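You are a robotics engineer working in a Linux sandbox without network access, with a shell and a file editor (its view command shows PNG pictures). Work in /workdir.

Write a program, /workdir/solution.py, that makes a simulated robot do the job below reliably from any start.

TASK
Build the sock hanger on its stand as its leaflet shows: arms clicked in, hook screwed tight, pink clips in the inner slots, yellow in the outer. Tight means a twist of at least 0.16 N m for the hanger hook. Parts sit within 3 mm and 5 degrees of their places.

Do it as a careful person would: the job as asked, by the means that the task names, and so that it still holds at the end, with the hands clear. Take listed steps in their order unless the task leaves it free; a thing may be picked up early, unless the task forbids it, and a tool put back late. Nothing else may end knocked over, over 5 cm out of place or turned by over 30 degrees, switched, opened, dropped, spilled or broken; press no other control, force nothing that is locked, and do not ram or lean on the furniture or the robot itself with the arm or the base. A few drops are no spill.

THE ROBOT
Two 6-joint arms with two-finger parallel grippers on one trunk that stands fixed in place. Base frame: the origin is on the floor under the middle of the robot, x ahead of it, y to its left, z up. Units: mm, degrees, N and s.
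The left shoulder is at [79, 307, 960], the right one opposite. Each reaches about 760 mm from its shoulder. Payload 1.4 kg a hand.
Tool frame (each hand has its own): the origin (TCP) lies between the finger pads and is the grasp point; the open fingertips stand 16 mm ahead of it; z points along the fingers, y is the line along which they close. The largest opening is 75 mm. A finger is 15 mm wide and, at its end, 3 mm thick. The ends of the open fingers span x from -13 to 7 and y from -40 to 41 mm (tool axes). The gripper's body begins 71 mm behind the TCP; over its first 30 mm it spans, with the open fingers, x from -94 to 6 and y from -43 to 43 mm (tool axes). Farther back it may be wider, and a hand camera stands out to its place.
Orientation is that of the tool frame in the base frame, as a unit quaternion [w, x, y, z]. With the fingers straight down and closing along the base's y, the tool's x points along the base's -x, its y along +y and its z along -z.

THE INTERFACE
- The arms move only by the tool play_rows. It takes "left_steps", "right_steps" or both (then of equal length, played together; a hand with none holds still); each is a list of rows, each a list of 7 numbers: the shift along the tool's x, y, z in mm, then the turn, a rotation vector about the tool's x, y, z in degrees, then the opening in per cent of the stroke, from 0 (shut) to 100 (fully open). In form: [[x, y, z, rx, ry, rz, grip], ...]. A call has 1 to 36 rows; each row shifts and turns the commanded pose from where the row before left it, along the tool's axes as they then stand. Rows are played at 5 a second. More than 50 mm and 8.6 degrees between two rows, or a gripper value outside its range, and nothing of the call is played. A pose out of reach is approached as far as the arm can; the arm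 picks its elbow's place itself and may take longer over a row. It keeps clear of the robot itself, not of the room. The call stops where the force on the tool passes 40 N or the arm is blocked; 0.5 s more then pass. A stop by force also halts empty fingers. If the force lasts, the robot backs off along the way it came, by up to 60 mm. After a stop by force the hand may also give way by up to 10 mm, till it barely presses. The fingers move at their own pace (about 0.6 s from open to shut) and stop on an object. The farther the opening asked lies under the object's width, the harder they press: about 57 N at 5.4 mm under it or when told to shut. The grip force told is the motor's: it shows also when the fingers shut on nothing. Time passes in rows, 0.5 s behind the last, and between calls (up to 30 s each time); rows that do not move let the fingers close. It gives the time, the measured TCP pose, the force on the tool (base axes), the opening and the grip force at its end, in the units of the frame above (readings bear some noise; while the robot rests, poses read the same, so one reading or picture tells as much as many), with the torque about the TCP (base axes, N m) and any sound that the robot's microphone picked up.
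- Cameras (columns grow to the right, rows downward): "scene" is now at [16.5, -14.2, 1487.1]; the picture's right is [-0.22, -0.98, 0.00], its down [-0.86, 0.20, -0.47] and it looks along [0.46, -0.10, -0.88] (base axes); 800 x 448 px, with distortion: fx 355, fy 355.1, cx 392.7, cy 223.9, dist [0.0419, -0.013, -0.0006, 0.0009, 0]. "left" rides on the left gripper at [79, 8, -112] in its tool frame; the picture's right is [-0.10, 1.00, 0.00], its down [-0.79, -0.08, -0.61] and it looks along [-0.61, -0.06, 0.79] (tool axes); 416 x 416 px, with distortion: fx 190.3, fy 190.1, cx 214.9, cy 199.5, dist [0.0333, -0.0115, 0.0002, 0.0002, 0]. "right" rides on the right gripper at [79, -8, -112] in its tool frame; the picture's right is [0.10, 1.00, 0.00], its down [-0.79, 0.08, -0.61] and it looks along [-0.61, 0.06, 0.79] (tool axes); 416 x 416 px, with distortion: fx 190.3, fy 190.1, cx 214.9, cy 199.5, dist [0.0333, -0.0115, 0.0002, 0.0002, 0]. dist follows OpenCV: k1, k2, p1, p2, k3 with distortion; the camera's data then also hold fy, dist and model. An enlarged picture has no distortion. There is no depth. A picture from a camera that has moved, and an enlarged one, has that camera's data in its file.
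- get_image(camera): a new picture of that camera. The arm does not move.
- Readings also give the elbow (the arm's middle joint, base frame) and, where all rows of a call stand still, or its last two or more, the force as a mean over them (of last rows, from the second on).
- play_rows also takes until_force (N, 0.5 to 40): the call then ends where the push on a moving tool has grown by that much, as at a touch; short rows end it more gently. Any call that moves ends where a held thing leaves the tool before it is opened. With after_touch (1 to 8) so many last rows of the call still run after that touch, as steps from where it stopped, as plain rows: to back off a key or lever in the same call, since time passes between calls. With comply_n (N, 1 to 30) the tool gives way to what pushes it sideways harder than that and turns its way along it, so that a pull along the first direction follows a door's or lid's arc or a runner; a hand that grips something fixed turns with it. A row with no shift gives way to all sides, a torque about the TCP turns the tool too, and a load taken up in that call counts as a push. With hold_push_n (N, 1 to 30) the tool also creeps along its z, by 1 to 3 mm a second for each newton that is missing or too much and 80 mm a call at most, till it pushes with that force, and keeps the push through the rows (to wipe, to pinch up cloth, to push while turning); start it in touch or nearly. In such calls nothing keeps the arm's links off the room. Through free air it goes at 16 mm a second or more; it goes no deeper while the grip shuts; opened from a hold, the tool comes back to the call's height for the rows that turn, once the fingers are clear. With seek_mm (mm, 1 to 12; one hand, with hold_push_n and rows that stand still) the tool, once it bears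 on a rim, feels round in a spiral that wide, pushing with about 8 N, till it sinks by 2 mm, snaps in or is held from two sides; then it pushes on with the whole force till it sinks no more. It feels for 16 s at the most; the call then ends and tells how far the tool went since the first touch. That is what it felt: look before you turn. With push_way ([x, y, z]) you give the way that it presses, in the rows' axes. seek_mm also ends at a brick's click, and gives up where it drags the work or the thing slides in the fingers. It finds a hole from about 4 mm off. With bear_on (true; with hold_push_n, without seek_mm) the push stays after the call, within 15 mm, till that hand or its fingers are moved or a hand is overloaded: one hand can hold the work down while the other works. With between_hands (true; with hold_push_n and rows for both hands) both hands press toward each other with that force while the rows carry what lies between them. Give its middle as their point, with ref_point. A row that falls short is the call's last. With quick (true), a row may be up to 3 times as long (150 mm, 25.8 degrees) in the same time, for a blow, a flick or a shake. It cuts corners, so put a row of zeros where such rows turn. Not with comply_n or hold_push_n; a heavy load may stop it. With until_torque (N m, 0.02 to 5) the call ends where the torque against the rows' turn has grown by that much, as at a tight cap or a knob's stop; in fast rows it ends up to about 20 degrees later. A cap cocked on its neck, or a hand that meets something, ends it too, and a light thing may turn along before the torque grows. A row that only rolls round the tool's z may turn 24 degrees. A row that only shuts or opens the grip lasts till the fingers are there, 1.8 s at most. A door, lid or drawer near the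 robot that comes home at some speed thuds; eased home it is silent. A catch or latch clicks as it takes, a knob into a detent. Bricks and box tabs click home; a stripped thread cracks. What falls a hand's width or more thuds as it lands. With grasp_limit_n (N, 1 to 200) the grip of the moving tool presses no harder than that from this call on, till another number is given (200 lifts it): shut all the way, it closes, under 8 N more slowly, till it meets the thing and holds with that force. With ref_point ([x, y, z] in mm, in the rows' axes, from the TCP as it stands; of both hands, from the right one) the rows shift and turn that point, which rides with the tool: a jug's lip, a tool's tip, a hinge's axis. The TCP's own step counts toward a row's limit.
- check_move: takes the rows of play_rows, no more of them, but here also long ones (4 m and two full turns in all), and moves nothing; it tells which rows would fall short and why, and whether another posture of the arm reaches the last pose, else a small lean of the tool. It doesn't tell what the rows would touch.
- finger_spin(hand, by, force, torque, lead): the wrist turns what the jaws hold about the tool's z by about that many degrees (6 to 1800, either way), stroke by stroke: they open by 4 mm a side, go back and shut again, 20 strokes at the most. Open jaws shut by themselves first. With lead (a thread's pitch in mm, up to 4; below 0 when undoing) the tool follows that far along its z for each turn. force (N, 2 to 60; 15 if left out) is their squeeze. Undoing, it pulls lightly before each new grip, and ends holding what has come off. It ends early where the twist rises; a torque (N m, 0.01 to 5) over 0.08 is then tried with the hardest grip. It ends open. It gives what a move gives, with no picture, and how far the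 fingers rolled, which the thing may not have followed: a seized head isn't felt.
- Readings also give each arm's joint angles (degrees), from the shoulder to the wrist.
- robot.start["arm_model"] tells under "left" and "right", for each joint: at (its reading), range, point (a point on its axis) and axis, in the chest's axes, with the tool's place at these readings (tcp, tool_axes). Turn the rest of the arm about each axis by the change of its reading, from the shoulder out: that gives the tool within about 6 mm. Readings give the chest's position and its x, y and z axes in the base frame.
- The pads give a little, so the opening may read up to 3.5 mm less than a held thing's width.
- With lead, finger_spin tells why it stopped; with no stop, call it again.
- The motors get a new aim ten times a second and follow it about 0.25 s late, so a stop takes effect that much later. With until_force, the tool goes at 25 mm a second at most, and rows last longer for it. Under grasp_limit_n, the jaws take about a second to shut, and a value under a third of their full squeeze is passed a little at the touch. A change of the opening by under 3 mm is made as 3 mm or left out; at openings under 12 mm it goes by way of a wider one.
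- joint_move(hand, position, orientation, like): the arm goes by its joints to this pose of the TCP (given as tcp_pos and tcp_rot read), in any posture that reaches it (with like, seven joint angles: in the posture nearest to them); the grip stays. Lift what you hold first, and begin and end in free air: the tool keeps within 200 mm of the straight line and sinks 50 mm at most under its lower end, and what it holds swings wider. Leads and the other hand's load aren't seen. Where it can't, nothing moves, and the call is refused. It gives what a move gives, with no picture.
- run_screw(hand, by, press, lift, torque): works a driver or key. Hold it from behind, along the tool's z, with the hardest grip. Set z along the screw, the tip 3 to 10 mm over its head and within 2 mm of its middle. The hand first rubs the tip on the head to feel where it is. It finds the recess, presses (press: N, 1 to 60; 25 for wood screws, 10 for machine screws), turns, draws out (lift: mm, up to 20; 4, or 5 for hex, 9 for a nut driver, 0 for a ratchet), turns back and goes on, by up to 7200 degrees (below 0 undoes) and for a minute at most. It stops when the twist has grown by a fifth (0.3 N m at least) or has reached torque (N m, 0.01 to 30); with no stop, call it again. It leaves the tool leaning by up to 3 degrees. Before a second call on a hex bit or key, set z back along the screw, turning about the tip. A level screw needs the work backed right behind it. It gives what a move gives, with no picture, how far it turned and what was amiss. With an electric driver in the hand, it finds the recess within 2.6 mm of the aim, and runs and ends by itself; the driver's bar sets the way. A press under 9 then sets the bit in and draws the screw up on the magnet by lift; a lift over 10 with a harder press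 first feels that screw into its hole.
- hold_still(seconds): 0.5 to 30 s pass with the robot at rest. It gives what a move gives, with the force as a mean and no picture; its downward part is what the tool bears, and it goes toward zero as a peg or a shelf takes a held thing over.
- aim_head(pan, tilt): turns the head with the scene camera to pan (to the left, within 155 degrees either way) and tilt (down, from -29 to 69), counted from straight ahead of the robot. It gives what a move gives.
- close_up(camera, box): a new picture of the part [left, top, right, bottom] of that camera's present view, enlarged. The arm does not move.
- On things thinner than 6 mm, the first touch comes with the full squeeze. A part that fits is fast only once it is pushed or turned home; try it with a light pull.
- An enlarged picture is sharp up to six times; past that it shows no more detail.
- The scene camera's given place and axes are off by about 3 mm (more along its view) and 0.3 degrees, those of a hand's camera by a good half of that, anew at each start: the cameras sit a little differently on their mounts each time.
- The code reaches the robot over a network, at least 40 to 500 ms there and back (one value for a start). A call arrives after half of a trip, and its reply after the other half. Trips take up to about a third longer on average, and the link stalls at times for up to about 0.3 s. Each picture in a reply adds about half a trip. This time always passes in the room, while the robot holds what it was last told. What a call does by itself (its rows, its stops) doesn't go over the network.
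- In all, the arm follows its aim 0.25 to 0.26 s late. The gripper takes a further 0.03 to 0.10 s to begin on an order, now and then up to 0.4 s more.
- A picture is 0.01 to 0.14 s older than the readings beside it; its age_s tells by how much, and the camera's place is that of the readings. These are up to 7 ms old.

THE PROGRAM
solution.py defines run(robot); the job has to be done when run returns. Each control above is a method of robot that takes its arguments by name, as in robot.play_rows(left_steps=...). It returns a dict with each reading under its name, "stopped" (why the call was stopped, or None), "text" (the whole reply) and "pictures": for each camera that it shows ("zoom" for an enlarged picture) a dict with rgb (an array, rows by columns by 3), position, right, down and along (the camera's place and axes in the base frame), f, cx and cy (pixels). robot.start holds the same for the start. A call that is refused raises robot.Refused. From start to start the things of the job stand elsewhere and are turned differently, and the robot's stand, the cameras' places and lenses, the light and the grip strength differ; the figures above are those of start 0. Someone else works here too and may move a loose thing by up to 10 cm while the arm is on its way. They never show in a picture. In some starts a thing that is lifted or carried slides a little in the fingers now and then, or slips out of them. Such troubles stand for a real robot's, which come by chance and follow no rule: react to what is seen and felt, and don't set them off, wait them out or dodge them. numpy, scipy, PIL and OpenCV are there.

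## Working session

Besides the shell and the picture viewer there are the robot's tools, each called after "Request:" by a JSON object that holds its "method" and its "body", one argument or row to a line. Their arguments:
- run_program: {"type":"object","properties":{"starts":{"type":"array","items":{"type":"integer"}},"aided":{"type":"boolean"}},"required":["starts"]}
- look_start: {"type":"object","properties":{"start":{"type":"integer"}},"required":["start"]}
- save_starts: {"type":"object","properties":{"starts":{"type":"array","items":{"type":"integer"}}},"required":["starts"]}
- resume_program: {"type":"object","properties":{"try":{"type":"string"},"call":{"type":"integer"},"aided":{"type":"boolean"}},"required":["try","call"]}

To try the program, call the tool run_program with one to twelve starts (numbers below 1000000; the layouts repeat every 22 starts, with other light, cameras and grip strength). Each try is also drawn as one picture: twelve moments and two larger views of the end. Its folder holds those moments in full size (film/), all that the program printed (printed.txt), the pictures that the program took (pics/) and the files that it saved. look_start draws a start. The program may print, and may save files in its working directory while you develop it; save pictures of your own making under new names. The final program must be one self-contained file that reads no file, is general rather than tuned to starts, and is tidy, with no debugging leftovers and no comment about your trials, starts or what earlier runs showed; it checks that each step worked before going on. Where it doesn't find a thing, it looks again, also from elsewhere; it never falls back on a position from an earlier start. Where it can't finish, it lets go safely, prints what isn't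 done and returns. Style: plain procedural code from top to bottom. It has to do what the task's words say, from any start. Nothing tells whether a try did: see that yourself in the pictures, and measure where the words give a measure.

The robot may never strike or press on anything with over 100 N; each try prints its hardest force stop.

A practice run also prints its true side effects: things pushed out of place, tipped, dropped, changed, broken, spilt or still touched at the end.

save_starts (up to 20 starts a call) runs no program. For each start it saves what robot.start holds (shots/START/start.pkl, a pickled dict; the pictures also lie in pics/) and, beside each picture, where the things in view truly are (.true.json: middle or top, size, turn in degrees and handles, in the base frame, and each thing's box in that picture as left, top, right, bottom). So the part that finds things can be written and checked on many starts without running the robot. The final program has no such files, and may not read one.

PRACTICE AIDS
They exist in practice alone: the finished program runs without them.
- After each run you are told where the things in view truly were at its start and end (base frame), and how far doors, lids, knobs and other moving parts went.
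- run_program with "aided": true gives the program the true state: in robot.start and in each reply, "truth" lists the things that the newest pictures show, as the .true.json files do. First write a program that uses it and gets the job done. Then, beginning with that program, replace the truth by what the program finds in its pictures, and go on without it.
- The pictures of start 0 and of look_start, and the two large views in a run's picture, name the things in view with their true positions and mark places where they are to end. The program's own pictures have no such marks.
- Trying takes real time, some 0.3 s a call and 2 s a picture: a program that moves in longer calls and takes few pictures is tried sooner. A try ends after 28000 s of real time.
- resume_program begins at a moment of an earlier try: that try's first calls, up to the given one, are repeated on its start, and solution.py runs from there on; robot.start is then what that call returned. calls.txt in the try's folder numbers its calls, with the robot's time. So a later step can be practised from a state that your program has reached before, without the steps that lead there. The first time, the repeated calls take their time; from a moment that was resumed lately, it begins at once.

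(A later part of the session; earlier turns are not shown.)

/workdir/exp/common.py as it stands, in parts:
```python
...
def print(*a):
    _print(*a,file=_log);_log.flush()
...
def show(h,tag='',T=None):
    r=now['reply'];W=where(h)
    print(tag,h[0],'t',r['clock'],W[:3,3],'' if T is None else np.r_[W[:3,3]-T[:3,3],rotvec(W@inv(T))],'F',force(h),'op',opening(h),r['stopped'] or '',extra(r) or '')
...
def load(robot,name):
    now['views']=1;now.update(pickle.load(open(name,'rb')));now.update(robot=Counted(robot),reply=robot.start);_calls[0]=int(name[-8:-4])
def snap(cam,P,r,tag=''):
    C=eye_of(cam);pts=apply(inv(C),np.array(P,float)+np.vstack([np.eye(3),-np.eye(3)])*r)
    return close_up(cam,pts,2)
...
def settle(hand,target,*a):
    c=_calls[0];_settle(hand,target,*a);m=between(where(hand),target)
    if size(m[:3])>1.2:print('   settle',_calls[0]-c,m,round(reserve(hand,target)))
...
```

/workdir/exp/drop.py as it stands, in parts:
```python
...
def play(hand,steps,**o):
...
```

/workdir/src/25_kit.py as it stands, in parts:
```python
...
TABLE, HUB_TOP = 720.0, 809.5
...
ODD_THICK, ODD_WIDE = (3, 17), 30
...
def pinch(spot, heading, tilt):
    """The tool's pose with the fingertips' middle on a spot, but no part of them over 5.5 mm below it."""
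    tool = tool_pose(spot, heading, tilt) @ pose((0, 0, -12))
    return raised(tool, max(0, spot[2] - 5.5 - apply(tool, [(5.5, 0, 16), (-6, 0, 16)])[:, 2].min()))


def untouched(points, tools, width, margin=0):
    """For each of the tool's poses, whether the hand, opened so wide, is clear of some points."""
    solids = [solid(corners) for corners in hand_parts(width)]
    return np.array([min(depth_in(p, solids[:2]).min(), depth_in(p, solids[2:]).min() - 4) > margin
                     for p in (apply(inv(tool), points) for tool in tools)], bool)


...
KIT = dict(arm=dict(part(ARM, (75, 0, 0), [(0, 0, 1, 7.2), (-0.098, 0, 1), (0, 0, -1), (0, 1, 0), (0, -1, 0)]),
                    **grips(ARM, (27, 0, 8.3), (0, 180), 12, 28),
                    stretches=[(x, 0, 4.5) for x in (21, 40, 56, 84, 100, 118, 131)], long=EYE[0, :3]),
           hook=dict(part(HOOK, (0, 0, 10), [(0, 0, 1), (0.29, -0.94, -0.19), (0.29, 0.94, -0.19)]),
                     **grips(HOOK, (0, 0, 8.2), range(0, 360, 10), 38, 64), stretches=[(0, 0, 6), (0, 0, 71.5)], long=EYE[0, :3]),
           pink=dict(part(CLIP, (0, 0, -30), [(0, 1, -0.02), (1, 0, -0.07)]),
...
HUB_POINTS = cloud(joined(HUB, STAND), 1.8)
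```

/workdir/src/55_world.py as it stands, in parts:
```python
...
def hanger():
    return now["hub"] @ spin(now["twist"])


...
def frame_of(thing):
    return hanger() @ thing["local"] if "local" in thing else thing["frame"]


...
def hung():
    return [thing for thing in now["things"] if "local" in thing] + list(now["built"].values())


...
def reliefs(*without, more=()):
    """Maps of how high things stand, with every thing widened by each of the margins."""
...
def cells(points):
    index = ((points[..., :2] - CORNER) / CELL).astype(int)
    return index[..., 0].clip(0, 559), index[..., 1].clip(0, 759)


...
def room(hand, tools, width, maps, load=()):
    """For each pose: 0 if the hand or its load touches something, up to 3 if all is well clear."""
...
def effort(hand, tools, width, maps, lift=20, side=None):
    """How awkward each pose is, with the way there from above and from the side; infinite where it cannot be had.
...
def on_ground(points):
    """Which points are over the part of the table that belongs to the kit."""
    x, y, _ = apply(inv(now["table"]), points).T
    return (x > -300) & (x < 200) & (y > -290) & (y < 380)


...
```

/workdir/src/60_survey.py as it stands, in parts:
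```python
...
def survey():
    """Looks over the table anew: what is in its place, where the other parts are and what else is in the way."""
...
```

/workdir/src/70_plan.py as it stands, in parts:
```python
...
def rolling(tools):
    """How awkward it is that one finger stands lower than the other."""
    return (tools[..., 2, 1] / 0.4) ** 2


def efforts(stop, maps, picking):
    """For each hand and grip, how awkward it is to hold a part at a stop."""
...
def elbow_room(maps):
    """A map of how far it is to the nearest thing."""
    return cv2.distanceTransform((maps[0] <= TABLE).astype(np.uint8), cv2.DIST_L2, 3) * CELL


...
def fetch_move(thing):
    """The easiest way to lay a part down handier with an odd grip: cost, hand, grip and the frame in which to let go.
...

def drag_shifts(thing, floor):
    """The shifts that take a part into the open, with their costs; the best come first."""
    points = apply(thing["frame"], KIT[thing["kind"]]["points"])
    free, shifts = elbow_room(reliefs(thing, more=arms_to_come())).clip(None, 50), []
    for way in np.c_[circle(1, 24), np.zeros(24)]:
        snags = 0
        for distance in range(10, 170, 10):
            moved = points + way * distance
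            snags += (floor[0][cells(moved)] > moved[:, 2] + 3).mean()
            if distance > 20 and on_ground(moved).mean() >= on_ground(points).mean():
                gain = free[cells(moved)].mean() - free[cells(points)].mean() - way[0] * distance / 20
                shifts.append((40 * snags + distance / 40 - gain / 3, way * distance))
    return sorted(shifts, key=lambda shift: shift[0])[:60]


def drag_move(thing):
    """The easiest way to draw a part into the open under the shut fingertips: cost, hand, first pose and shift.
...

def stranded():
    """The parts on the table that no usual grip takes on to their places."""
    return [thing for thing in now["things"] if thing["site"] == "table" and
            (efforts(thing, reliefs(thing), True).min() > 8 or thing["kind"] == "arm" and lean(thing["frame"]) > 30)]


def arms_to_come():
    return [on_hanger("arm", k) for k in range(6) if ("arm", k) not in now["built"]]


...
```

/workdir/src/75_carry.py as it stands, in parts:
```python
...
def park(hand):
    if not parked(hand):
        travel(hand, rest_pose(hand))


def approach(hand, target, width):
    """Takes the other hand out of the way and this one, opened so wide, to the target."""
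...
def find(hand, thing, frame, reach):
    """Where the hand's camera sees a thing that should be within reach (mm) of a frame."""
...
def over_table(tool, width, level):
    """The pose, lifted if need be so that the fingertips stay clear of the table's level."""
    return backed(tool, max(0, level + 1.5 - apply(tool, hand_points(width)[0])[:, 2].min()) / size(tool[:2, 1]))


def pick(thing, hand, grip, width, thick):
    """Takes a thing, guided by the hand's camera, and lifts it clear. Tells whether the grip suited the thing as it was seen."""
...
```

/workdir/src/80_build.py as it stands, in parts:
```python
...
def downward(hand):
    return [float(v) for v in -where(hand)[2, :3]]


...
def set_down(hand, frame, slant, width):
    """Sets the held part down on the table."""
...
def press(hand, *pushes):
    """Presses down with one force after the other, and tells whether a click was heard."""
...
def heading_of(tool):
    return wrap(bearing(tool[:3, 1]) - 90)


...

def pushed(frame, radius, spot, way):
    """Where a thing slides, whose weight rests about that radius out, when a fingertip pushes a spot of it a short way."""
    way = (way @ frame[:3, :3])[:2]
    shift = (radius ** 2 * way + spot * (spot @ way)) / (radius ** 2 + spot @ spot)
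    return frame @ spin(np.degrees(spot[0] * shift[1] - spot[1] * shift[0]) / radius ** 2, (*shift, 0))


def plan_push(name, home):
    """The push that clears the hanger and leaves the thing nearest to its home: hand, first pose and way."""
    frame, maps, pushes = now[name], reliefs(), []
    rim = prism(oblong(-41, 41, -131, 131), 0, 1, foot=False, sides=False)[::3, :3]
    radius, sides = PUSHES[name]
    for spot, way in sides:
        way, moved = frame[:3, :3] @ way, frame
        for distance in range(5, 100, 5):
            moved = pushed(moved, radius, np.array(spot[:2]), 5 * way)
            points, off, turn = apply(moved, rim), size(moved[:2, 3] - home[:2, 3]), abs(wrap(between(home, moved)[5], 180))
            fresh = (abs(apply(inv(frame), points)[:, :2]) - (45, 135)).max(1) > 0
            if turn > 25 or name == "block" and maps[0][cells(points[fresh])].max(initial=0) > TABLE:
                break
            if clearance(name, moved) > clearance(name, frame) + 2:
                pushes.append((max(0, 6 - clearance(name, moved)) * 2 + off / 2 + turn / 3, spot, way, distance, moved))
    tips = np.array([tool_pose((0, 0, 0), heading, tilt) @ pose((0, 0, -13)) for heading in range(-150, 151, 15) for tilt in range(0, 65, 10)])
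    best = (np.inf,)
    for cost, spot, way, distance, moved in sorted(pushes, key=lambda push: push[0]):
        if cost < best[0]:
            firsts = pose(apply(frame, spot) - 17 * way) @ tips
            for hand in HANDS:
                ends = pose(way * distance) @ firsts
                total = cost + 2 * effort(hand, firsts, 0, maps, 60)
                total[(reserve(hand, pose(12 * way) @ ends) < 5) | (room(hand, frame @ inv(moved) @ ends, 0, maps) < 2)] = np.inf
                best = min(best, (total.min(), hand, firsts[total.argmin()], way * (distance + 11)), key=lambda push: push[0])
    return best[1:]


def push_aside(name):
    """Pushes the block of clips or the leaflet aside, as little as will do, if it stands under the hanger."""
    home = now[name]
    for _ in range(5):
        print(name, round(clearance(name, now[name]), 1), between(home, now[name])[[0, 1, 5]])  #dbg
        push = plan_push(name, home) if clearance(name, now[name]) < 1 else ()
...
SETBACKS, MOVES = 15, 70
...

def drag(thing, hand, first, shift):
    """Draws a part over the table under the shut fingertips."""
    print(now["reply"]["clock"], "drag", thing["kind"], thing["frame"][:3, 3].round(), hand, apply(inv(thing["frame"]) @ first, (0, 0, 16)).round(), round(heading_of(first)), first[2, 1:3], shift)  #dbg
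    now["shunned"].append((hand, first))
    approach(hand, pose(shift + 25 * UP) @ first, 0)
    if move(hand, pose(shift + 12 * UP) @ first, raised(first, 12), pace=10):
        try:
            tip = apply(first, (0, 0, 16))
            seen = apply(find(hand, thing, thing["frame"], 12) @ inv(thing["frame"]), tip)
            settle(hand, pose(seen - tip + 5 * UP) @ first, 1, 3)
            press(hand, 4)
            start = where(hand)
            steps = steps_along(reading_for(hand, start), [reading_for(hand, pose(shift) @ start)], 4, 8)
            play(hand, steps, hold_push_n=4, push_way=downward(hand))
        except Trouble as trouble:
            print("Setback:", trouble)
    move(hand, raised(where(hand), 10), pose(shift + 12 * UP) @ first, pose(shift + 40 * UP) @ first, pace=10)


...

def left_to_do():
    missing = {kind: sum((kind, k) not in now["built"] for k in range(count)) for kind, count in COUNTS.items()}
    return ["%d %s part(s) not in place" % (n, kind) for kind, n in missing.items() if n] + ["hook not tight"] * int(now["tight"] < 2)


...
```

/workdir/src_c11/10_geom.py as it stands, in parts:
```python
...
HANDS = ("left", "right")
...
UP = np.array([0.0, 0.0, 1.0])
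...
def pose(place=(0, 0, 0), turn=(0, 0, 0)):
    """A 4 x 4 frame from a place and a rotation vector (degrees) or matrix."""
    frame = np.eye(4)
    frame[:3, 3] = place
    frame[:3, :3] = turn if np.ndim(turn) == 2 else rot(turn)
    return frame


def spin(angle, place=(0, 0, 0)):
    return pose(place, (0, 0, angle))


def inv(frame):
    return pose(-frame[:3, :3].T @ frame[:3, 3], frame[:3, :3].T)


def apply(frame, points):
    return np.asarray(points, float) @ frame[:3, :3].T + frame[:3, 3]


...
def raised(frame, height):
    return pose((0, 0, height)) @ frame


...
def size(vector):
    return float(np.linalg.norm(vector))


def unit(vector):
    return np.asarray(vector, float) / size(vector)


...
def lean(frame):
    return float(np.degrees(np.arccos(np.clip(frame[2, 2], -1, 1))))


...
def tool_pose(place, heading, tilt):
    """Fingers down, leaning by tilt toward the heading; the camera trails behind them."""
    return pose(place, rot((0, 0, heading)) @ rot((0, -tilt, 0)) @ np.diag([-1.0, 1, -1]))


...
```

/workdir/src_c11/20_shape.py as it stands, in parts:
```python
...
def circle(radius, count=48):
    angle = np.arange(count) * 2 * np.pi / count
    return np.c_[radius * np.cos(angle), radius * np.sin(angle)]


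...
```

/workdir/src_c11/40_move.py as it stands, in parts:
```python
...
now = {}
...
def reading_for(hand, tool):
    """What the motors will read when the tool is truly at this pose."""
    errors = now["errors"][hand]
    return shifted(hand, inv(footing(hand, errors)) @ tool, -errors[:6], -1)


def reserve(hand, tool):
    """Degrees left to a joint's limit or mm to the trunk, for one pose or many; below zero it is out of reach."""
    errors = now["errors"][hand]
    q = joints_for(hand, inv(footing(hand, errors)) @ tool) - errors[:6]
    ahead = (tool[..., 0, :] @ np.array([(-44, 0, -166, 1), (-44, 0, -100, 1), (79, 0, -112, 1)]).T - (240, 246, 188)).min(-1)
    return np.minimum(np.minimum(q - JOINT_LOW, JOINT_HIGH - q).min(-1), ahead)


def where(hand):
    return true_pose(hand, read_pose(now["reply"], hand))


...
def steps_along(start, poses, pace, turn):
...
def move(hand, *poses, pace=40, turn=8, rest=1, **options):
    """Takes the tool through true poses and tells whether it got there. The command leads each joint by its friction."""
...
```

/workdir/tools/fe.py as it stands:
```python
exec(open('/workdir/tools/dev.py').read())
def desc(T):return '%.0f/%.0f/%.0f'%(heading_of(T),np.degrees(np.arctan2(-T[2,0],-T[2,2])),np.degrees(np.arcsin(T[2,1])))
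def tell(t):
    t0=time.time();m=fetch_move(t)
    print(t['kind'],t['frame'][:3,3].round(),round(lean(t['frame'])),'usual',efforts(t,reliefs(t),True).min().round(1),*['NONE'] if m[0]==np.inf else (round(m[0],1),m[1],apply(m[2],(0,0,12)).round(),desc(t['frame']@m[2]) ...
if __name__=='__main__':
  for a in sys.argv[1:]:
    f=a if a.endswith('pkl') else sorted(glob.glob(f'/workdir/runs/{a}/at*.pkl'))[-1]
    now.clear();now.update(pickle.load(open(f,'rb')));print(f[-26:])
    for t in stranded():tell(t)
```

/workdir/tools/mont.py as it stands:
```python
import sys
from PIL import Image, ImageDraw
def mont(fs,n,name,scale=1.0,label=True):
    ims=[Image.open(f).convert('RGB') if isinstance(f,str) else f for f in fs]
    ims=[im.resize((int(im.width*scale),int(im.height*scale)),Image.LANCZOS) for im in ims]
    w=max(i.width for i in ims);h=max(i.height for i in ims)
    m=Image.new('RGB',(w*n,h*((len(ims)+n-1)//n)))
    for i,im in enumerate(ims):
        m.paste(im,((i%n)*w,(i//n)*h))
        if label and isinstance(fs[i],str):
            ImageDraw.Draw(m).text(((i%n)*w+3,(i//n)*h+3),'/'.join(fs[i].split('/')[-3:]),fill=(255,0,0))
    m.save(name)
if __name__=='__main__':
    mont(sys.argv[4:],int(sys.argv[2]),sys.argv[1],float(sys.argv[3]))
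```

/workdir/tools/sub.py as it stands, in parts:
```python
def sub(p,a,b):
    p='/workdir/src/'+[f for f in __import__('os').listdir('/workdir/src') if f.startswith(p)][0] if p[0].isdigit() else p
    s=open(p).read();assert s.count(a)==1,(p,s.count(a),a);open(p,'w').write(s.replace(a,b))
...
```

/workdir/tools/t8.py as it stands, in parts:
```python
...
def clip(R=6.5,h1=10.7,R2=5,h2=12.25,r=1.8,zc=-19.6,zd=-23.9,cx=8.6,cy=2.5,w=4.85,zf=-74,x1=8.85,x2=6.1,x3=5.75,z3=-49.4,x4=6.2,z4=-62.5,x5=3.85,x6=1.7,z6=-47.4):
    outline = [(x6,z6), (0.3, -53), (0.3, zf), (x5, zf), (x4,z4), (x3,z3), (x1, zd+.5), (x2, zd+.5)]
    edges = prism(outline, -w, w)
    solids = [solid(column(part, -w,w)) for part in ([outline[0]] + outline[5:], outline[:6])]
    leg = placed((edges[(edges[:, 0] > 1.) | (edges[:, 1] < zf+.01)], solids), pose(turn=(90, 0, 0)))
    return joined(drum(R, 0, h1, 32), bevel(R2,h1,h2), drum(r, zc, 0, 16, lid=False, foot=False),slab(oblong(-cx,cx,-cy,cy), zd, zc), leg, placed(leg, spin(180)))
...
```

```bash
cd /workdir; cat exp/one.py; cat tools/build.sh; cat tools/fits.py; cat exp/tl.py; cat exp/drop.py
cat > exp/dt.py <<'EOF'
def main(robot):
    load(robot,'/workdir/runs/042_start39/at0355.pkl')
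    park('left');park('right')
    thing=stranded()[0]
    cost,hand,first,shift=drag_move(thing)
    print(thing['frame'],first,shift)
    def pic(tag):
        show(hand,tag)
        p=snap(hand,apply(where(hand),(0,0,16)),45);cv2.imwrite('d_%s.jpg'%tag,p['rgb'][:,:,::-1])
        p=snap('scene',(470,-120,730),110);cv2.imwrite('s_%s.jpg'%tag,p['rgb'][:,:,::-1])
        r=now['robot'].get_image(camera=hand)
        print([(t['name'],t.get('middle')) for t in r.get('truth',[]) if 'arm' in t['name'] and t.get('middle',[0,0,999])[2]<800])
    approach(hand, pose(shift + 25 * UP) @ first, 0)
    move(hand, pose(shift + 12 * UP) @ first, raised(first, 12), pace=10)
    tip = apply(first, (0, 0, 16))
    fr=find(hand, thing, thing["frame"], 12)
    seen = apply(fr @ inv(thing["frame"]), tip)
    print('seen',fr,seen,tip)
    settle(hand, pose(seen - tip + 5 * UP) @ first, 1, 3)
    pic('a')
    press(hand, 4)
    pic('b')
    for k in range(4):
        start = where(hand)
        steps = steps_along(reading_for(hand, start), [reading_for(hand, pose(unit(shift)*8) @ start)], 4, 8)
        play(hand, steps, hold_push_n=4, push_way=downward(hand))
        pic('c%d'%k)
EOF
tools/build.sh exp/common.py exp/dt.py
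```

```text
_next=next_step;_k=[0]
def next_step():
    _k[0]+=1
    if _k[0]>1:raise SystemExit
    _next()
def main(robot):
    load(robot,STATE)
    try:build()
    except SystemExit:pass
    finish()
#!/bin/bash
# build.sh [experiment.py]
cd /workdir; cat src/*.py "$@" > solution.py; python3 -m py_compile solution.py && wc -l solution.py
import sys;sys.path.insert(0,'/workdir/tools')
from mont import mont
from PIL import Image
d=sys.argv[1];ims=[]
for a in sys.argv[2:]:
    r,n=a.split(':') if ':' in a else (d,a)
    ims.append(Image.open(f'/workdir/runs/{r}/fit{int(n):03d}.jpg').resize((480,480)))
mont(ims,min(3,len(ims)),'/tmp/a.png',1)
_hung={}
_getattr=Counted.__getattr__
def _note(truth,what):
    if now.get('hub') is None:return
    c=now['hub'][:3,3];arms=[t for t in truth if t['name']=='hanger arm' and abs(t['centre'][2]-810)<3]
    for t in truth:
        if 'clip' in t['name'] and 783<t['centre'][2]<800:
            d=np.array(t['centre'][:2])-c[:2];r=size(d)
            if not 66<r<135:continue
            b=bearing(d);k=int(round((b-bearing(now['hub'][:3,0]))/60))%6
            own=[a for a in arms if abs(wrap(a['yaw']-b))<28]
            if not own:continue
            ref=own[0]['yaw'];p=apply(inv(spin(ref,own[0]['centre'])),t['centre'])+(75.5,-1.5,0)
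            v=np.array([wrap(t['yaw']-ref,180),t['tilt'],p[0]-(76 if r<100 else 125),p[1],t['centre'][2]-788])
            if v[4]>1 and abs(v[0])<5:continue
            key=(t['name'][0],k);old=_hung.get(key)
            if old is None or abs(v-old)[0]>2.1 or abs(v-old)[1]>2 or abs(v-old)[2:].max()>1.8:
                _hung[key]=v;print('   TRUE',key,'#%d'%_calls[0],what,len(arms),v.round(1))
def _ga(s,k):
    g=_getattr(s,k)
    def h(**a):
        r=g(**a)
        if r.get('truth') and k in('close_up','get_image'):_note(r['truth'],a.get('camera'))
        return r
    return h
Counted.__getattr__=_ga
import random,sys
SETBACKS,MOVES=40,100
_rng=random.Random();_drop=dict(phase=None,n={},last=0)
DROP=dict(arm=(0.4,3),hook=(0.5,1),pink=(0.25,1),yellow=(0.25,1))
_pick=pick
def pick(thing,*a):
    k=thing['kind'];p,n=DROP[k];_drop['phase']=None
    _rng.seed(int(now['hub'][0,3]*1000)+_calls[0])
    if _drop['n'].get(k,0)<n and _drop['last']<1 and not thing.get('fallen') and _rng.random()<p:
        _drop['phase']=_rng.choice(['lift','travel','travel','place']);_drop['kind']=k
    else:_drop['last']=0
    return _pick(thing,*a)
_play2=play
def play(hand,steps,**o):
    names=[sys._getframe(i).f_code.co_name for i in (1,2)]
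    ph=_drop['phase']
    if ph and now['width'][hand]==0 and opening(hand)>3 and (ph=='lift' and names[1]=='<genexpr>' and _rng.random()<0.5 or ph!='place' and names[1]=='travel' or names[0]=='move' and names[1] in('slide_clip','into_pocket','onto_stud') and (names[1]!='slide_clip' or _rng.random()<0.5)):
        _drop['phase']=None;i=int(len(steps)*_rng.random()**(1 if ph=='place' else 1.5));k=_drop['kind'];_drop['n'][k]=_drop['n'].get(k,0)+1;_drop['last']+=1
        rows=[[*map(float,s),(opening(hand)+10)/0.75 if j>=i else 0] for j,s in enumerate(list(steps[:i+1])+[np.zeros(6)]*3)][-36:]
        now['reply']=now['robot'].play_rows(**{hand+'_steps':rows})
        if ph=='place':now['width'][hand]=opening(hand)
        else:set_width(hand,0)
        show(hand,'DROP '+ph);now['slack'][hand]=np.zeros(6);now['holding']=None;raise Trouble('forced '+k+' '+ph)
    return _play2(hand,steps,**o)
2367 solution.py
```

```bash
cd /workdir; sed -i "s/t.get('middle')/t['centre'],t['yaw']/; s/t.get('middle',\[0,0,999\])/t['centre']/" exp/dt.py; tools/build.sh exp/common.py exp/dt.py
```

```text
2367 solution.py
```

Request:
{"method": "resume_program", "body": {
  "try": "042_start39",
  "call": 355,
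  "aided": true
}}

```text
start 39: the program ran to its end; ended at 611 s after 29 calls; force stops 0; side effects: none; picture: runs/044_start39/film.png
truly, at the start (base frame, mm): hanger arm middle [323.0, 101.0, 738.0], turned -96.0 degrees; pink hanger clip middle [408.0, -250.0, 769.0], turned -59.0 degrees; yellow hanger clip middle [430.0, -288.0, 769.0], turned -59.0 degrees; hanger arm middle [371.0, 96.0, 738.0], turned -96.0 degrees; pink hanger clip middle [468.0, -266.0, 769.0], turned -59.0 degrees; yellow hanger clip middle [446.0, -228.0, 769.0], turned -59.0 degrees; hanger arm middle [418.0, 91.0, 738.0], turned -96.0 degrees; pink hanger clip middle [483.0, -205.0, 769.0], turned -59.0 degrees; yellow hanger clip middle [506.0, -243.0, 769.0], turned -59.0 degrees; hanger arm middle [466.0, 85.0, 738.0], turned -96.0 degrees; pink hanger clip middle [544.0, -221.0, 769.0], turned -59.0 degrees; yellow hanger clip middle [521.0, -183.0, 769.0], turned -59.0 degrees; hanger arm middle [514.0, 80.0, 738.0], turned -96.0 degrees; pink hanger clip middle [559.0, -160.0, 769.0], turned -59.0 degrees; yellow hanger clip middle [582.0, -198.0, 769.0], turned -59.0 degrees; hanger arm middle [561.0, 75.0, 738.0], turned -96.0 degrees
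truly, at the end (base frame, mm): hanger arm middle [441.0, -31.0, 810.0], turned 150.0 degrees; pink hanger clip middle [420.0, -268.0, 769.0], turned -68.0 degrees; hanger arm middle [504.0, -146.0, 810.0], turned -90.0 degrees; yellow hanger clip middle [461.0, -252.0, 769.0], turned -69.0 degrees; hanger arm middle [472.0, -103.0, 732.0], turned -85.0 degrees; pink hanger clip middle [502.0, -236.0, 769.0], turned -68.0 degrees; yellow hanger clip middle [518.0, -277.0, 769.0], turned -69.0 degrees; hanger arm middle [506.0, 5.0, 810.0], turned 90.0 degrees; pink hanger clip middle [559.0, -261.0, 769.0], turned -68.0 degrees; yellow hanger clip middle [543.0, -220.0, 769.0], turned -68.0 degrees; hanger arm middle [571.0, -34.0, 810.0], turned 30.0 degrees; pink hanger clip middle [584.0, -204.0, 769.0], turned -68.0 degrees; yellow hanger clip middle [600.0, -245.0, 769.0], turned -68.0 degrees; hanger arm middle [439.0, -107.0, 810.0], turned -150.0 degrees; pink hanger clip middle [641.0, -229.0, 769.0], turned -68.0 degrees; yellow hanger clip middle [625.0, -187.0, 769.0], turned -69.0 degrees
[]
calls 384 real 28 built 5
```

```bash
cd /workdir; cat runs/044_start39/log.txt; python3 - <<'EOF'
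import sys;sys.path.insert(0,'/workdir/tools')
from mont import mont
from PIL import Image
d='/workdir/runs/044_start39/'
ims=[Image.open(d+f'd_{t}.jpg').resize((416,416)) for t in ('a','b','c0','c1','c2','c3')]
mont(ims,3,'/tmp/a.png',1)
EOF
```

```text
   way 7 [869, 906, 902, 901, 904, 929, 1010] 1.0
[[  0.04   1.     0.   475.46]
 [ -0.99   0.04  -0.11 -30.44]
 [ -0.11   0.     0.99 734.46]
 [  0.     0.     0.     1.  ]] [[  -0.58   -0.5     0.64  471.58]
 [  -0.33    0.87    0.37 -166.38]
 [  -0.74    0.     -0.67  738.51]
 [   0.      0.      0.      1.  ]] [-138.56  -80.      0.  ]
   way 23 [1012, 923, 919, 918, 919, 901, 863, 783] 3.0
   fit 1 find r 0.88 548 [-3.51 -5.83 10.84 -0.61  4.75  3.23]
seen [[  0.1    1.     0.02 469.5 ]
 [ -0.98   0.1   -0.19 -28.42]
 [ -0.19   0.     0.98 745.6 ]
 [  0.     0.     0.     1.  ]] [ 483.27 -156.85  728.21] [ 481.88 -160.44  727.8 ]
a r t 601.4 [ 473.04 -163.66  744.13]  F [-2.9 -2.2  4.6] op 0.0  
[('hanger arm', [472.0, -105.0, 732.0], -85.0)]
   play#365 main 4 r t 604.1 [ 475.82 -163.05  743.34]  F [-5.7 -2.4  8.6] op 0.0  
b r t 604.1 [ 475.82 -163.05  743.34]  F [-5.7 -2.4  8.6] op 0.0  
[('hanger arm', [472.0, -105.0, 732.0], -85.0)]
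   play#369 run 4 r t 605.8 [ 473.35 -165.85  743.16]  F [ 0.4 -0.3  4.7] op 0.0  
c0 r t 605.8 [ 473.35 -165.85  743.16]  F [ 0.4 -0.3  4.7] op 0.0  
[('hanger arm', [472.0, -105.0, 732.0], -84.0)]
   play#373 run 4 r t 607.5 [ 471.   -169.15  741.58]  F [-0.5 -0.4  6.8] op 0.0  
c1 r t 607.5 [ 471.   -169.15  741.58]  F [-0.5 -0.4  6.8] op 0.0  
[('hanger arm', [472.0, -105.0, 732.0], -85.0)]
   play#377 run 4 r t 609.2 [ 458.47 -174.38  733.73]  F [0.5 1.5 3.7] op 0.0  
c2 r t 609.2 [ 458.47 -174.38  733.73]  F [0.5 1.5 3.7] op 0.0  
[('hanger arm', [472.0, -103.0, 732.0], -85.0)]
   play#381 run 4 r t 610.9 [ 456.8  -175.79  732.94]  F [1.9 1.9 4.7] op 0.0  
c3 r t 610.9 [ 456.8  -175.79  732.94]  F [1.9 1.9 4.7] op 0.0  
[('hanger arm', [472.0, -103.0, 732.0], -85.0)]
```

View /tmp/a.png

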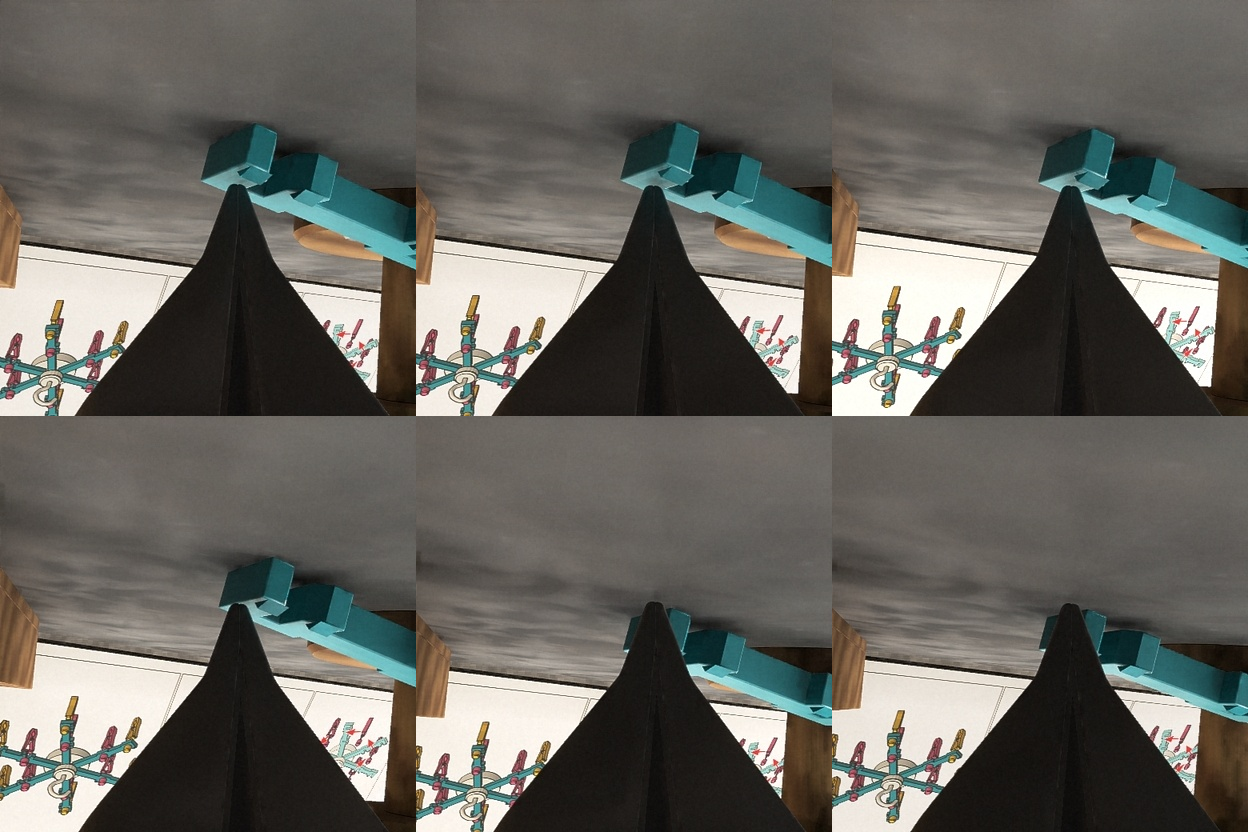

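```bash
cd /workdir; cp -r src src_c12; cat tools/sub.py; python3 - <<'EOF'
import sys;sys.path.insert(0,'/workdir/tools')
from sub import *
import re
s=open('/workdir/src/70_plan.py').read()
a=s.index('def drag_shifts');b=s.index('def stranded')
new='''def pushed(frame, radius, spot, way):
    """Where a thing slides, whose weight rests about that radius out, when a fingertip pushes a spot of it a short way."""
    way = (way @ frame[:3, :3])[:2]
    shift = (radius ** 2 * way + spot * (spot @ way)) / (radius ** 2 + spot @ spot)
    return frame @ spin(np.degrees(spot[0] * shift[1] - spot[1] * shift[0]) / radius ** 2, (*shift, 0))


def rakes(points, spot, floor, free):
    """The shifts of a spot of a part that take it into the open, with their costs; the best come first."""
    def openness(places):
        return free[cells(places)].mean() + free[cells(places)].max() / 2 - places[:, 0].mean() / 12

    middle, found = pose(points.mean(0)), []
    lever, radius = (spot - middle[:3, 3])[:2], 1.2 * size(points[:, :2].std(0))
    for way in np.c_[circle(1, 24), np.zeros(24)]:
        frame, snags = middle, 0
        for distance in range(10, 170, 10):
            if (way @ frame[:3, :3])[:2] @ lever > 0.7 * size(lever) + 3:
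                break
            frame = pushed(frame, radius, lever, 10 * way)
            moved = apply(frame @ inv(middle), points)
            snags += (floor[0][cells(moved)] > moved[:, 2] + 3).mean()
            gain = openness(moved) - openness(points)
            if gain > 4 and on_ground(moved).mean() >= on_ground(points).mean():
                found.append((40 * snags + distance / 40 - gain / 3, way * distance))
    return sorted(found, key=lambda rake_: rake_[0])[:24]


def rake_move(thing):
    """The easiest way to rake a part into the open with the shut fingertips: cost, hand and the tool's four poses.

    The fingers may reach under the hanger. They go in over the part, down behind it, and out along the table."""
    points, maps, floor = apply(thing["frame"], KIT[thing["kind"]]["points"]), reliefs(thing), reliefs(thing, *hung())
    above = np.vstack([apply(hanger(), HUB_POINTS[::90])] + [apply(frame_of(it), KIT[it["kind"]]["points"][::3]) for it in hung()])
    tips = np.array([over_table(spin(heading) @ pose(turn=(roll, 0, 0)) @ tool_pose((0, 0, 0), 0, tilt) @ pose((0, 0, -16)), 0, 0)
                     for heading in range(-150, 151, 15) for roll in range(-40, 41, 20) for tilt in range(-36, 61, 12)])
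    free, best = elbow_room(reliefs(thing, more=arms_to_come())).clip(None, 50), (np.inf,)
    for spot, hand in itertools.product(apply(thing["frame"], KIT[thing["kind"]]["stretches"]), HANDS):
        heights = points[np.linalg.norm(points[:, :2] - spot[:2], axis=1) < 16, 2]
        tools, hop = pose((*spot[:2], max(TABLE, heights.min()) + 1)) @ tips, np.ptp(heights) + 5
        starts = effort(hand, tools, 0, floor) + 2 * rolling(tools)
        rows = np.flatnonzero(starts < np.inf)
        rows = rows[untouched(above, tools[rows], 0, 3)]
        for cost, shift in rakes(points, spot, floor, free):
            if cost + starts[rows].min(initial=np.inf) < best[0]:
                total = cost + starts[rows] + effort(hand, pose(shift) @ tools[rows], 0, maps, hop)
                for i in (i for i in np.argsort(total)[:20] if total[i] < best[0]):
                    line = np.array([pose(unit(shift) * along) @ tools[rows[i]] for along in np.arange(-48, size(shift) + 1, 4)])
                    line = line[untouched(points, line[:12], 0, 3.5).cumprod().sum() - 1:]
                    swept = np.concatenate([line[::3], raised(line[::3], hop)])
                    if len(line) > 1 and reserve(hand, line[0]) > 3 and room(hand, swept, 0, floor).all() and untouched(above, swept, 0, 2).all():
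                        best = total[i], hand, (raised(line[-1], hop), raised(line[0], hop), line[0], line[-1])
    return best


'''
open('/workdir/src/70_plan.py','w').write(s[:a]+new+s[b:])
s=open('/workdir/src/80_build.py').read()
a=s.index('def pushed(');b=s.index('def plan_push')
s=s[:a]+s[b:]
a=s.index('def drag(');b=s.index('def left_to_do')
new='''def rake(thing, hand, poses):
    """Sets the shut fingertips down behind a part and draws it over the table."""
    entry, over, first, last = poses
    print(now["reply"]["clock"], "rake", thing["kind"], thing["frame"][:3, 3].round(), hand, apply(inv(thing["frame"]) @ first, (0, 0, 16)).round(), round(heading_of(first)), first[2, 1:3], (last - first)[:3, 3])  #dbg
    now["shunned"].append((hand, first))
    approach(hand, entry, 0)
    try:
        if move(hand, over, pace=10):
            tip = apply(first, (0, 0, 16))
            off = pose(apply(find(hand, thing, thing["frame"], 12) @ inv(thing["frame"]), tip) - tip)
            if move(hand, off @ over, off @ first, pace=5):
                move(hand, off @ last, pace=5, until_force=18)
            show(hand, "raked", off @ last)  #dbg
    finally:
        move(hand, raised(where(hand), (entry - where(hand))[2, 3]), entry, pace=10)


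def fetch(thing, hand, grip, frame):
    """Takes a part with an odd grip and lays it down handier."""
    print(now["reply"]["clock"], "fetch", thing["kind"], thing["frame"][:3, 3].round(), round(lean(thing["frame"])), hand, "->", frame[:3, 3].round(), round(lean(frame)), apply(grip, (0, 0, 12)).round(), (thing["frame"] @ grip)[2, 1:3], (frame @ grip)[2, 1:3])  #dbg
    now["shunned"].append((hand, thing["frame"] @ grip))
    if pick(thing, hand, grip, ODD_WIDE, ODD_THICK):
        set_down(hand, frame, 0, ODD_WIDE)
        now["shunned"].pop()


def fetch_stranded():
    """Brings the parts that lie far off, shut in or the wrong way up to where they are handy."""
    while now["moves"] < MOVES:
        moves = [(fetch_move(thing), fetch, thing) for thing in stranded(8)]
        if not any(move_[0] < 45 for move_, _, _ in moves):
            moves += [(rake_move(thing), rake, thing) for thing in stranded(20)]
        (cost, *how), step, thing = min(moves, key=lambda entry: entry[0][0], default=((np.inf,), None, None))
        if cost == np.inf:
            break
        print("cost", round(cost, 1))  #dbg
        now["moves"] += 1
        step(thing, *how)
        survey()


'''
open('/workdir/src/80_build.py','w').write(s[:a]+new+s[b:])
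sub('70','''def stranded():
    """The parts on the table that no usual grip takes on to their places."""''','''def stranded(limit):
    """The parts on the table that no usual grip takes with an effort under the limit, or on to their places."""''')
sub('70','efforts(thing, reliefs(thing), True).min() > 8 or','efforts(thing, reliefs(thing), True).min() > limit or')
EOF
sed -i 's/stranded()/stranded(8)/' tools/fe.py tools/dr.py
cat > tools/dr.py <<'EOF'
exec(open('/workdir/tools/fe.py').read().split("if __name__")[0])
def tell2(t):
    t0=time.time();m=rake_move(t)
    print('   rake',*['NONE'] if m[0]==np.inf else (round(m[0],1),m[1],apply(inv(t['frame'])@m[2][2],(0,0,16)).round(),apply(m[2][2],(0,0,16)).round(),desc(m[2][2]),(m[2][3]-m[2][2])[:3,3].round()),round(time.time()-t0))
if __name__=='__main__':
  for a in sys.argv[1:]:
    r,c=a.split(':');now.clear();now.update(pickle.load(open(f'/workdir/runs/{r}/at{int(c):04d}.pkl','rb')));print(a)
    for t in stranded(8):tell(t);tell2(t)
EOF
python3 tools/dr.py 042_start39:303 042_start39:379 042_start42:374
```

```text
def sub(p,a,b):
    p='/workdir/src/'+[f for f in __import__('os').listdir('/workdir/src') if f.startswith(p)][0] if p[0].isdigit() else p
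    s=open(p).read();assert s.count(a)==1,(p,s.count(a),a);open(p,'w').write(s.replace(a,b))
def cut(p,a,b,new):
    import os
    p='/workdir/src/'+[f for f in os.listdir('/workdir/src') if f.startswith(p)][0]
    s=open(p).read();i=s.index(a);j=s.index(b,i) if b else len(s);open(p,'w').write(s[:i]+new+s[j:])
042_start39:303
arm [475. -30. 734.] 6 usual inf NONE 2
   rake -1.6 right [ 51. -17.  26.] [461. -85. 754.] -90/-36/40 [-132.  -76.    0.] 2
042_start39:379
arm [468. -28. 745.] 11 usual inf NONE 2
   rake NONE 2
042_start42:374
arm [ 464. -332.  729.] 90 usual inf 30.7 left [131.  -2.   4.] -43/36/0 -> [575. 300. 738.] [-0.1  -0.4   0.91] -12/49/-65 2
   rake -9.6 left [136.   2. -11.] [ 411. -206.  727.] -60/48/0 [-54. -54.   0.] 20
```

```bash
cd /workdir; python3 - <<'EOF'
import sys;sys.path.insert(0,'/workdir/tools')
from sub import *
sub('70','''over_table(spin(heading) @ pose(turn=(roll, 0, 0)) @ tool_pose((0, 0, 0), 0, tilt) @ pose((0, 0, -16)), 0, 0)''','''spin(heading, 7.5 * UP) @ pose(turn=(roll, 0, 0)) @ pinch((0, 0, 0), 0, tilt)''')
sub('70','''max(TABLE, heights.min()) + 1))''','''max(TABLE, heights.min())))''')
EOF
python3 tools/dr.py 042_start39:303 042_start39:379
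cat > /tmp/d.py <<'EOF'
exec(open('/workdir/tools/fe.py').read().split("if __name__")[0])
now.update(pickle.load(open('/workdir/runs/042_start39/at0379.pkl','rb')))
thing=stranded(8)[0]
points, maps, floor = apply(thing["frame"], KIT[thing["kind"]]["points"]), reliefs(thing), reliefs(thing, *hung())
above = np.vstack([apply(hanger(), HUB_POINTS[::90])] + [apply(frame_of(it), KIT[it["kind"]]["points"][::3]) for it in hung()])
tips = np.array([spin(heading, 7.5 * UP) @ pose(turn=(roll, 0, 0)) @ pinch((0, 0, 0), 0, tilt) for heading in range(-150, 151, 15) for roll in range(-40, 41, 20) for tilt in range(-36, 61, 12)])
free= elbow_room(reliefs(thing, more=arms_to_come())).clip(None, 50)
print(now['hub'][:3,3])
for spot, hand in itertools.product(apply(thing["frame"], KIT[thing["kind"]]["stretches"]), HANDS):
        heights = points[np.linalg.norm(points[:, :2] - spot[:2], axis=1) < 16, 2]
        tools, hop = pose((*spot[:2], max(TABLE, heights.min()))) @ tips, np.ptp(heights) + 5
        starts = effort(hand, tools, 0, floor) + 2 * rolling(tools)
        rows = np.flatnonzero(starts < np.inf);n=len(rows)
        rows = rows[untouched(above, tools[rows], 0, 3)]
        rk=rakes(points, spot, floor, free)
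        print(spot.round(),hand,n,[desc(tools[r]) for r in rows][:8],len(rk),rk[:2])
EOF
python3 /tmp/d.py
```

```text
042_start39:303
arm [475. -30. 734.] 6 usual inf NONE 2
   rake 18.1 right [107.  25.   6.] [ 505. -136.  728.] -90/-0/40 [-31.   8.   0.] 11
042_start39:379
arm [468. -28. 745.] 11 usual inf NONE 2
   rake NONE 2
[507.53 -69.2  809.5 ]
[470. -50. 746.] left 0 [] 24 [(np.float64(-6.172048959137557), array([-113.14, -113.14,    0.  ])), (np.float64(-6.16084721216553), array([-106.25,  -28.47,    0.  ]))]
[470. -50. 746.] right 0 [] 24 [(np.float64(-6.172048959137557), array([-113.14, -113.14,    0.  ])), (np.float64(-6.16084721216553), array([-106.25,  -28.47,    0.  ]))]
[472. -68. 742.] left 0 [] 24 [(np.float64(-13.11947217791216), array([-113.14, -113.14,    0.  ])), (np.float64(-12.043252854794178), array([-106.07, -106.07,    0.  ]))]
[472. -68. 742.] right 0 [] 24 [(np.float64(-13.11947217791216), array([-113.14, -113.14,    0.  ])), (np.float64(-12.043252854794178), array([-106.07, -106.07,    0.  ]))]
[473. -84. 739.] left 0 [] 24 [(np.float64(-17.383198459441353), array([-154.55,   41.41,    0.  ])), (np.float64(-17.11527415481715), array([-138.56,  -80.  ,    0.  ]))]
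[473. -84. 739.] right 0 [] 24 [(np.float64(-17.383198459441353), array([-154.55,   41.41,    0.  ])), (np.float64(-17.11527415481715), array([-138.56,  -80.  ,    0.  ]))]
[ 476. -111.  733.] left 39 [] 24 [(np.float64(-16.95352185854994), array([-160.,    0.,    0.])), (np.float64(-16.89869973570776), array([-150.,    0.,    0.]))]
[ 476. -111.  733.] right 79 [] 24 [(np.float64(-16.95352185854994), array([-160.,    0.,    0.])), (np.float64(-16.89869973570776), array([-150.,    0.,    0.]))]
[ 477. -127.  730.] left 41 [] 24 [(np.float64(-11.83749108190989), array([-154.55,   41.41,    0.  ])), (np.float64(-11.202253592772882), array([-144.89,   38.82,    0.  ]))]
[ 477. -127.  730.] right 71 [] 24 [(np.float64(-11.83749108190989), array([-154.55,   41.41,    0.  ])), (np.float64(-11.202253592772882), array([-144.89,   38.82,    0.  ]))]
[ 479. -144.  727.] left 33 [] 24 [(np.float64(2.5321193313220096), array([-138.56,   80.  ,    0.  ])), (np.float64(3.2341741626069407), array([-129.9,   75. ,    0. ]))]
[ 479. -144.  727.] right 61 [] 24 [(np.float64(2.5321193313220096), array([-138.56,   80.  ,    0.  ])), (np.float64(3.2341741626069407), array([-129.9,   75. ,    0. ]))]
[ 480. -157.  724.] left 32 [] 24 [(np.float64(6.771744140673528), array([-8.66,  5.  ,  0.  ])), (np.float64(6.862275137677869), array([-9.66,  2.59,  0.  ]))]
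[ 480. -157.  724.] right 60 ['30/48/0'] 24 [(np.float64(6.771744140673528), array([-8.66,  5.  ,  0.  ])), (np.float64(6.862275137677869), array([-9.66,  2.59,  0.  ]))]
```

```bash
cd /workdir; grep -l "slipped" runs/0*/log.txt | while read f; do echo $f $(grep -B400 "slipped" $f | grep -E "^[0-9.]+ (arm|hook|pink|yellow|fetch)|slipped" | awk '{ if ($0 ~ /slipped/) printf "[SLIP] "; else printf "%s ", substr($2,1,1) }') "| total carries" $(grep -cE "^[0-9.]+ (arm|hook|pink|yellow|fetch)" $f); done 2>/dev/null | cut -c1-200
```

```text
runs/039_start1/log.txt a a a a a a a a a [SLIP] | total carries 24
runs/042_start39/log.txt a a a a [SLIP] a a a a a [SLIP] | total carries 12
runs/042_start42/log.txt a a a [SLIP] a a a a [SLIP] | total carries 15
runs/042_start43/log.txt a a a a a a [SLIP] a a a [SLIP] | total carries 21
```

```bash
cd /workdir; grep -l -E "slipped|left the tool|not seen in the fingers" runs/0*/log.txt runs/0*/printed.txt 2>/dev/null | tr '\n' ' '; echo; for f in runs/039_start1 runs/042_start42 runs/042_start43 runs/042_start39; do echo $f; grep -B4 "slipped" $f/log.txt | cut -c1-200; done; ls runs | tr '\n' ' '
```

```text
runs/026_start1/log.txt runs/029_start3/log.txt runs/029_start4/log.txt runs/029_start6/log.txt runs/033_start7/log.txt runs/037_start10/log.txt runs/037_start5/log.txt runs/039_start1/log.txt runs/039_start3/log.txt runs/039_start8/log.txt runs/040_start4/log.txt runs/040_start9/log.txt runs/041_start9/log.txt runs/042_start39/log.txt runs/042_start42/log.txt runs/042_start43/log.txt runs/029_start3/printed.txt runs/029_start6/printed.txt runs/033_start7/printed.txt runs/037_start10/printed.txt runs/039_start1/printed.txt runs/041_start9/printed.txt runs/042_start39/printed.txt runs/042_start42/printed.txt runs/042_start43/printed.txt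 
runs/039_start1
402.7 arm table [267. 352. 732.] left -> pocket ('arm', 0)  3 15 25 [5.3]
   way 28 [782, 862, 895, 888, 893, 862, 784] 2.0
   fit 48 find l 0.94 381 [-1.08  0.67  0.4  -0.28 -0.31  0.03]
   fit 49 find l 0.92 311 [-0.81 -0.01  0.07 -0.31  0.5   0.27]
SETBACK the arm part has slipped
runs/042_start42
   fit 12 find r 0.81 245 [ 0.72  1.21 -2.51 -0.33 -0.7  -0.04]
   fit 13 find r 0.81 245 [-1.29 -1.11  0.29 -0.09  0.18  0.01]
   fit 14 in_hand r 0.72 207 [ 0.13 -0.41  0.59 -0.13  0.35  0.48]
   way 72 [794, 811, 810, 872, 893] 23.0
Setback: a part slipped out of the right hand
--
   fit 40 find l 0.79 238 [-0.48 -0.46  0.27 -0.19  0.24  0.1 ]
   fit 41 in_hand l 0.7 203 [-0.78 -0.21  1.59  0.28  0.17 -0.02]
   fit 42 in_hand l 0.78 253 [  6.08  -0.05 -10.39   0.28 -27.05  -0.05]
   way 116 [786, 819, 877, 870, 868, 872, 897, 866] 23.0
Setback: a part slipped out of the left hand
runs/042_start43
   fit 32 find r 0.85 366 [-0.04  1.37  0.54  0.8   0.19  0.19]
   settle 3 [-3.24 -0.89 -0.4  -0.11 -0.48  0.07] 28
   fit 33 in_hand r 0.85 106 [ 2.66  0.32  2.91 -0.33 -0.39 -0.57]
   way 72 [790, 830, 870, 890] 23.0
Setback: a part slipped out of the right hand
--
   way 16 [1008, 920, 913, 924, 928, 925, 916, 901, 840] 2.0
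   fit 36 find r 0.86 356 [ 0.44  0.94  0.19  0.54  0.16 -0.29]
   fit 37 find r 0.7 323 [ 2.11  1.32  0.04  0.39 -0.84 -0.09]
   settle 3 [ 2.18  0.94  0.91 -0.04  0.35  0.14] 21
Setback: a part slipped out of the right hand
runs/042_start39
   way 15 [863, 910, 909, 908, 907, 906, 905, 851] 2.0
   fit 18 find r 0.88 250 [-0.14 -1.56 -1.37  0.64 -0.27 -0.01]
   fit 19 find r 0.88 249 [ 0.48  0.62  1.88 -0.4  -0.42 -0.03]
   settle 3 [-2.25 -1.91 -2.19  0.07 -0.12  0.12] 21
Setback: a part slipped out of the right hand
--
   fit 43 find r 0.94 250 [-0.58 -0.89 -1.68  0.94  0.27 -0.23]
   fit 44 find r 0.88 235 [-0.3  -0.95  0.29 -0.84 -0.38  0.3 ]
   fit 45 in_hand r 0.85 184 [-0.08  0.    0.07  2.07 -0.5  -0.  ]
   way 57 [787, 789, 810, 851, 891, 858] 7.0
Setback: a part slipped out of the right hand
002_start1 004_start0 005_start0 006_start0 007_start0 008_start0 009_start0 010_start0 011_start0 011_start2 012_start12 012_start13 012_start18 012_start21 012_start5 012_start7 013_start7 014_start7 015_start7 016_start7 017_start7 018_start7 019_start7 020_start7 021_start3 021_start7 022_start3 023_start7 024_start7 025_start0 025_start1 025_start10 025_start2 025_start3 025_start4 025_start5 025_start6 025_start7 025_start8 025_start9 026_start0 026_start1 026_start3 026_start4 026_start6 027_start0 027_start3 028_start4 029_start0 029_start1 029_start3 029_start4 029_start6 030_start1 031_start1 032_start3 033_start0 033_start1 033_start10 033_start2 033_start4 033_start7 034_start0 035_start11 035_start12 035_start13 035_start14 035_start15 035_start16 035_start17 035_start18 035_start19 035_start20 035_start21 036_start10 036_start5 036_start8 036_start9 037_start0 037_start10 037_start12 037_start16 037_start2 037_start5 038_start2 039_start1 039_start10 039_start14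 039_start18 039_start3 039_start5 039_start7 039_start8 040_start0 040_start12 040_start13 040_start15 040_start16 040_start4 040_start6 040_start9 041_start0 041_start12 041_start13 041_start15 041_start16 041_start4 041_start6 041_start9 042_start24 042_start31 042_start33 042_start38 042_start39 042_start41 042_start42 042_start43 043_start39 044_start39 
```

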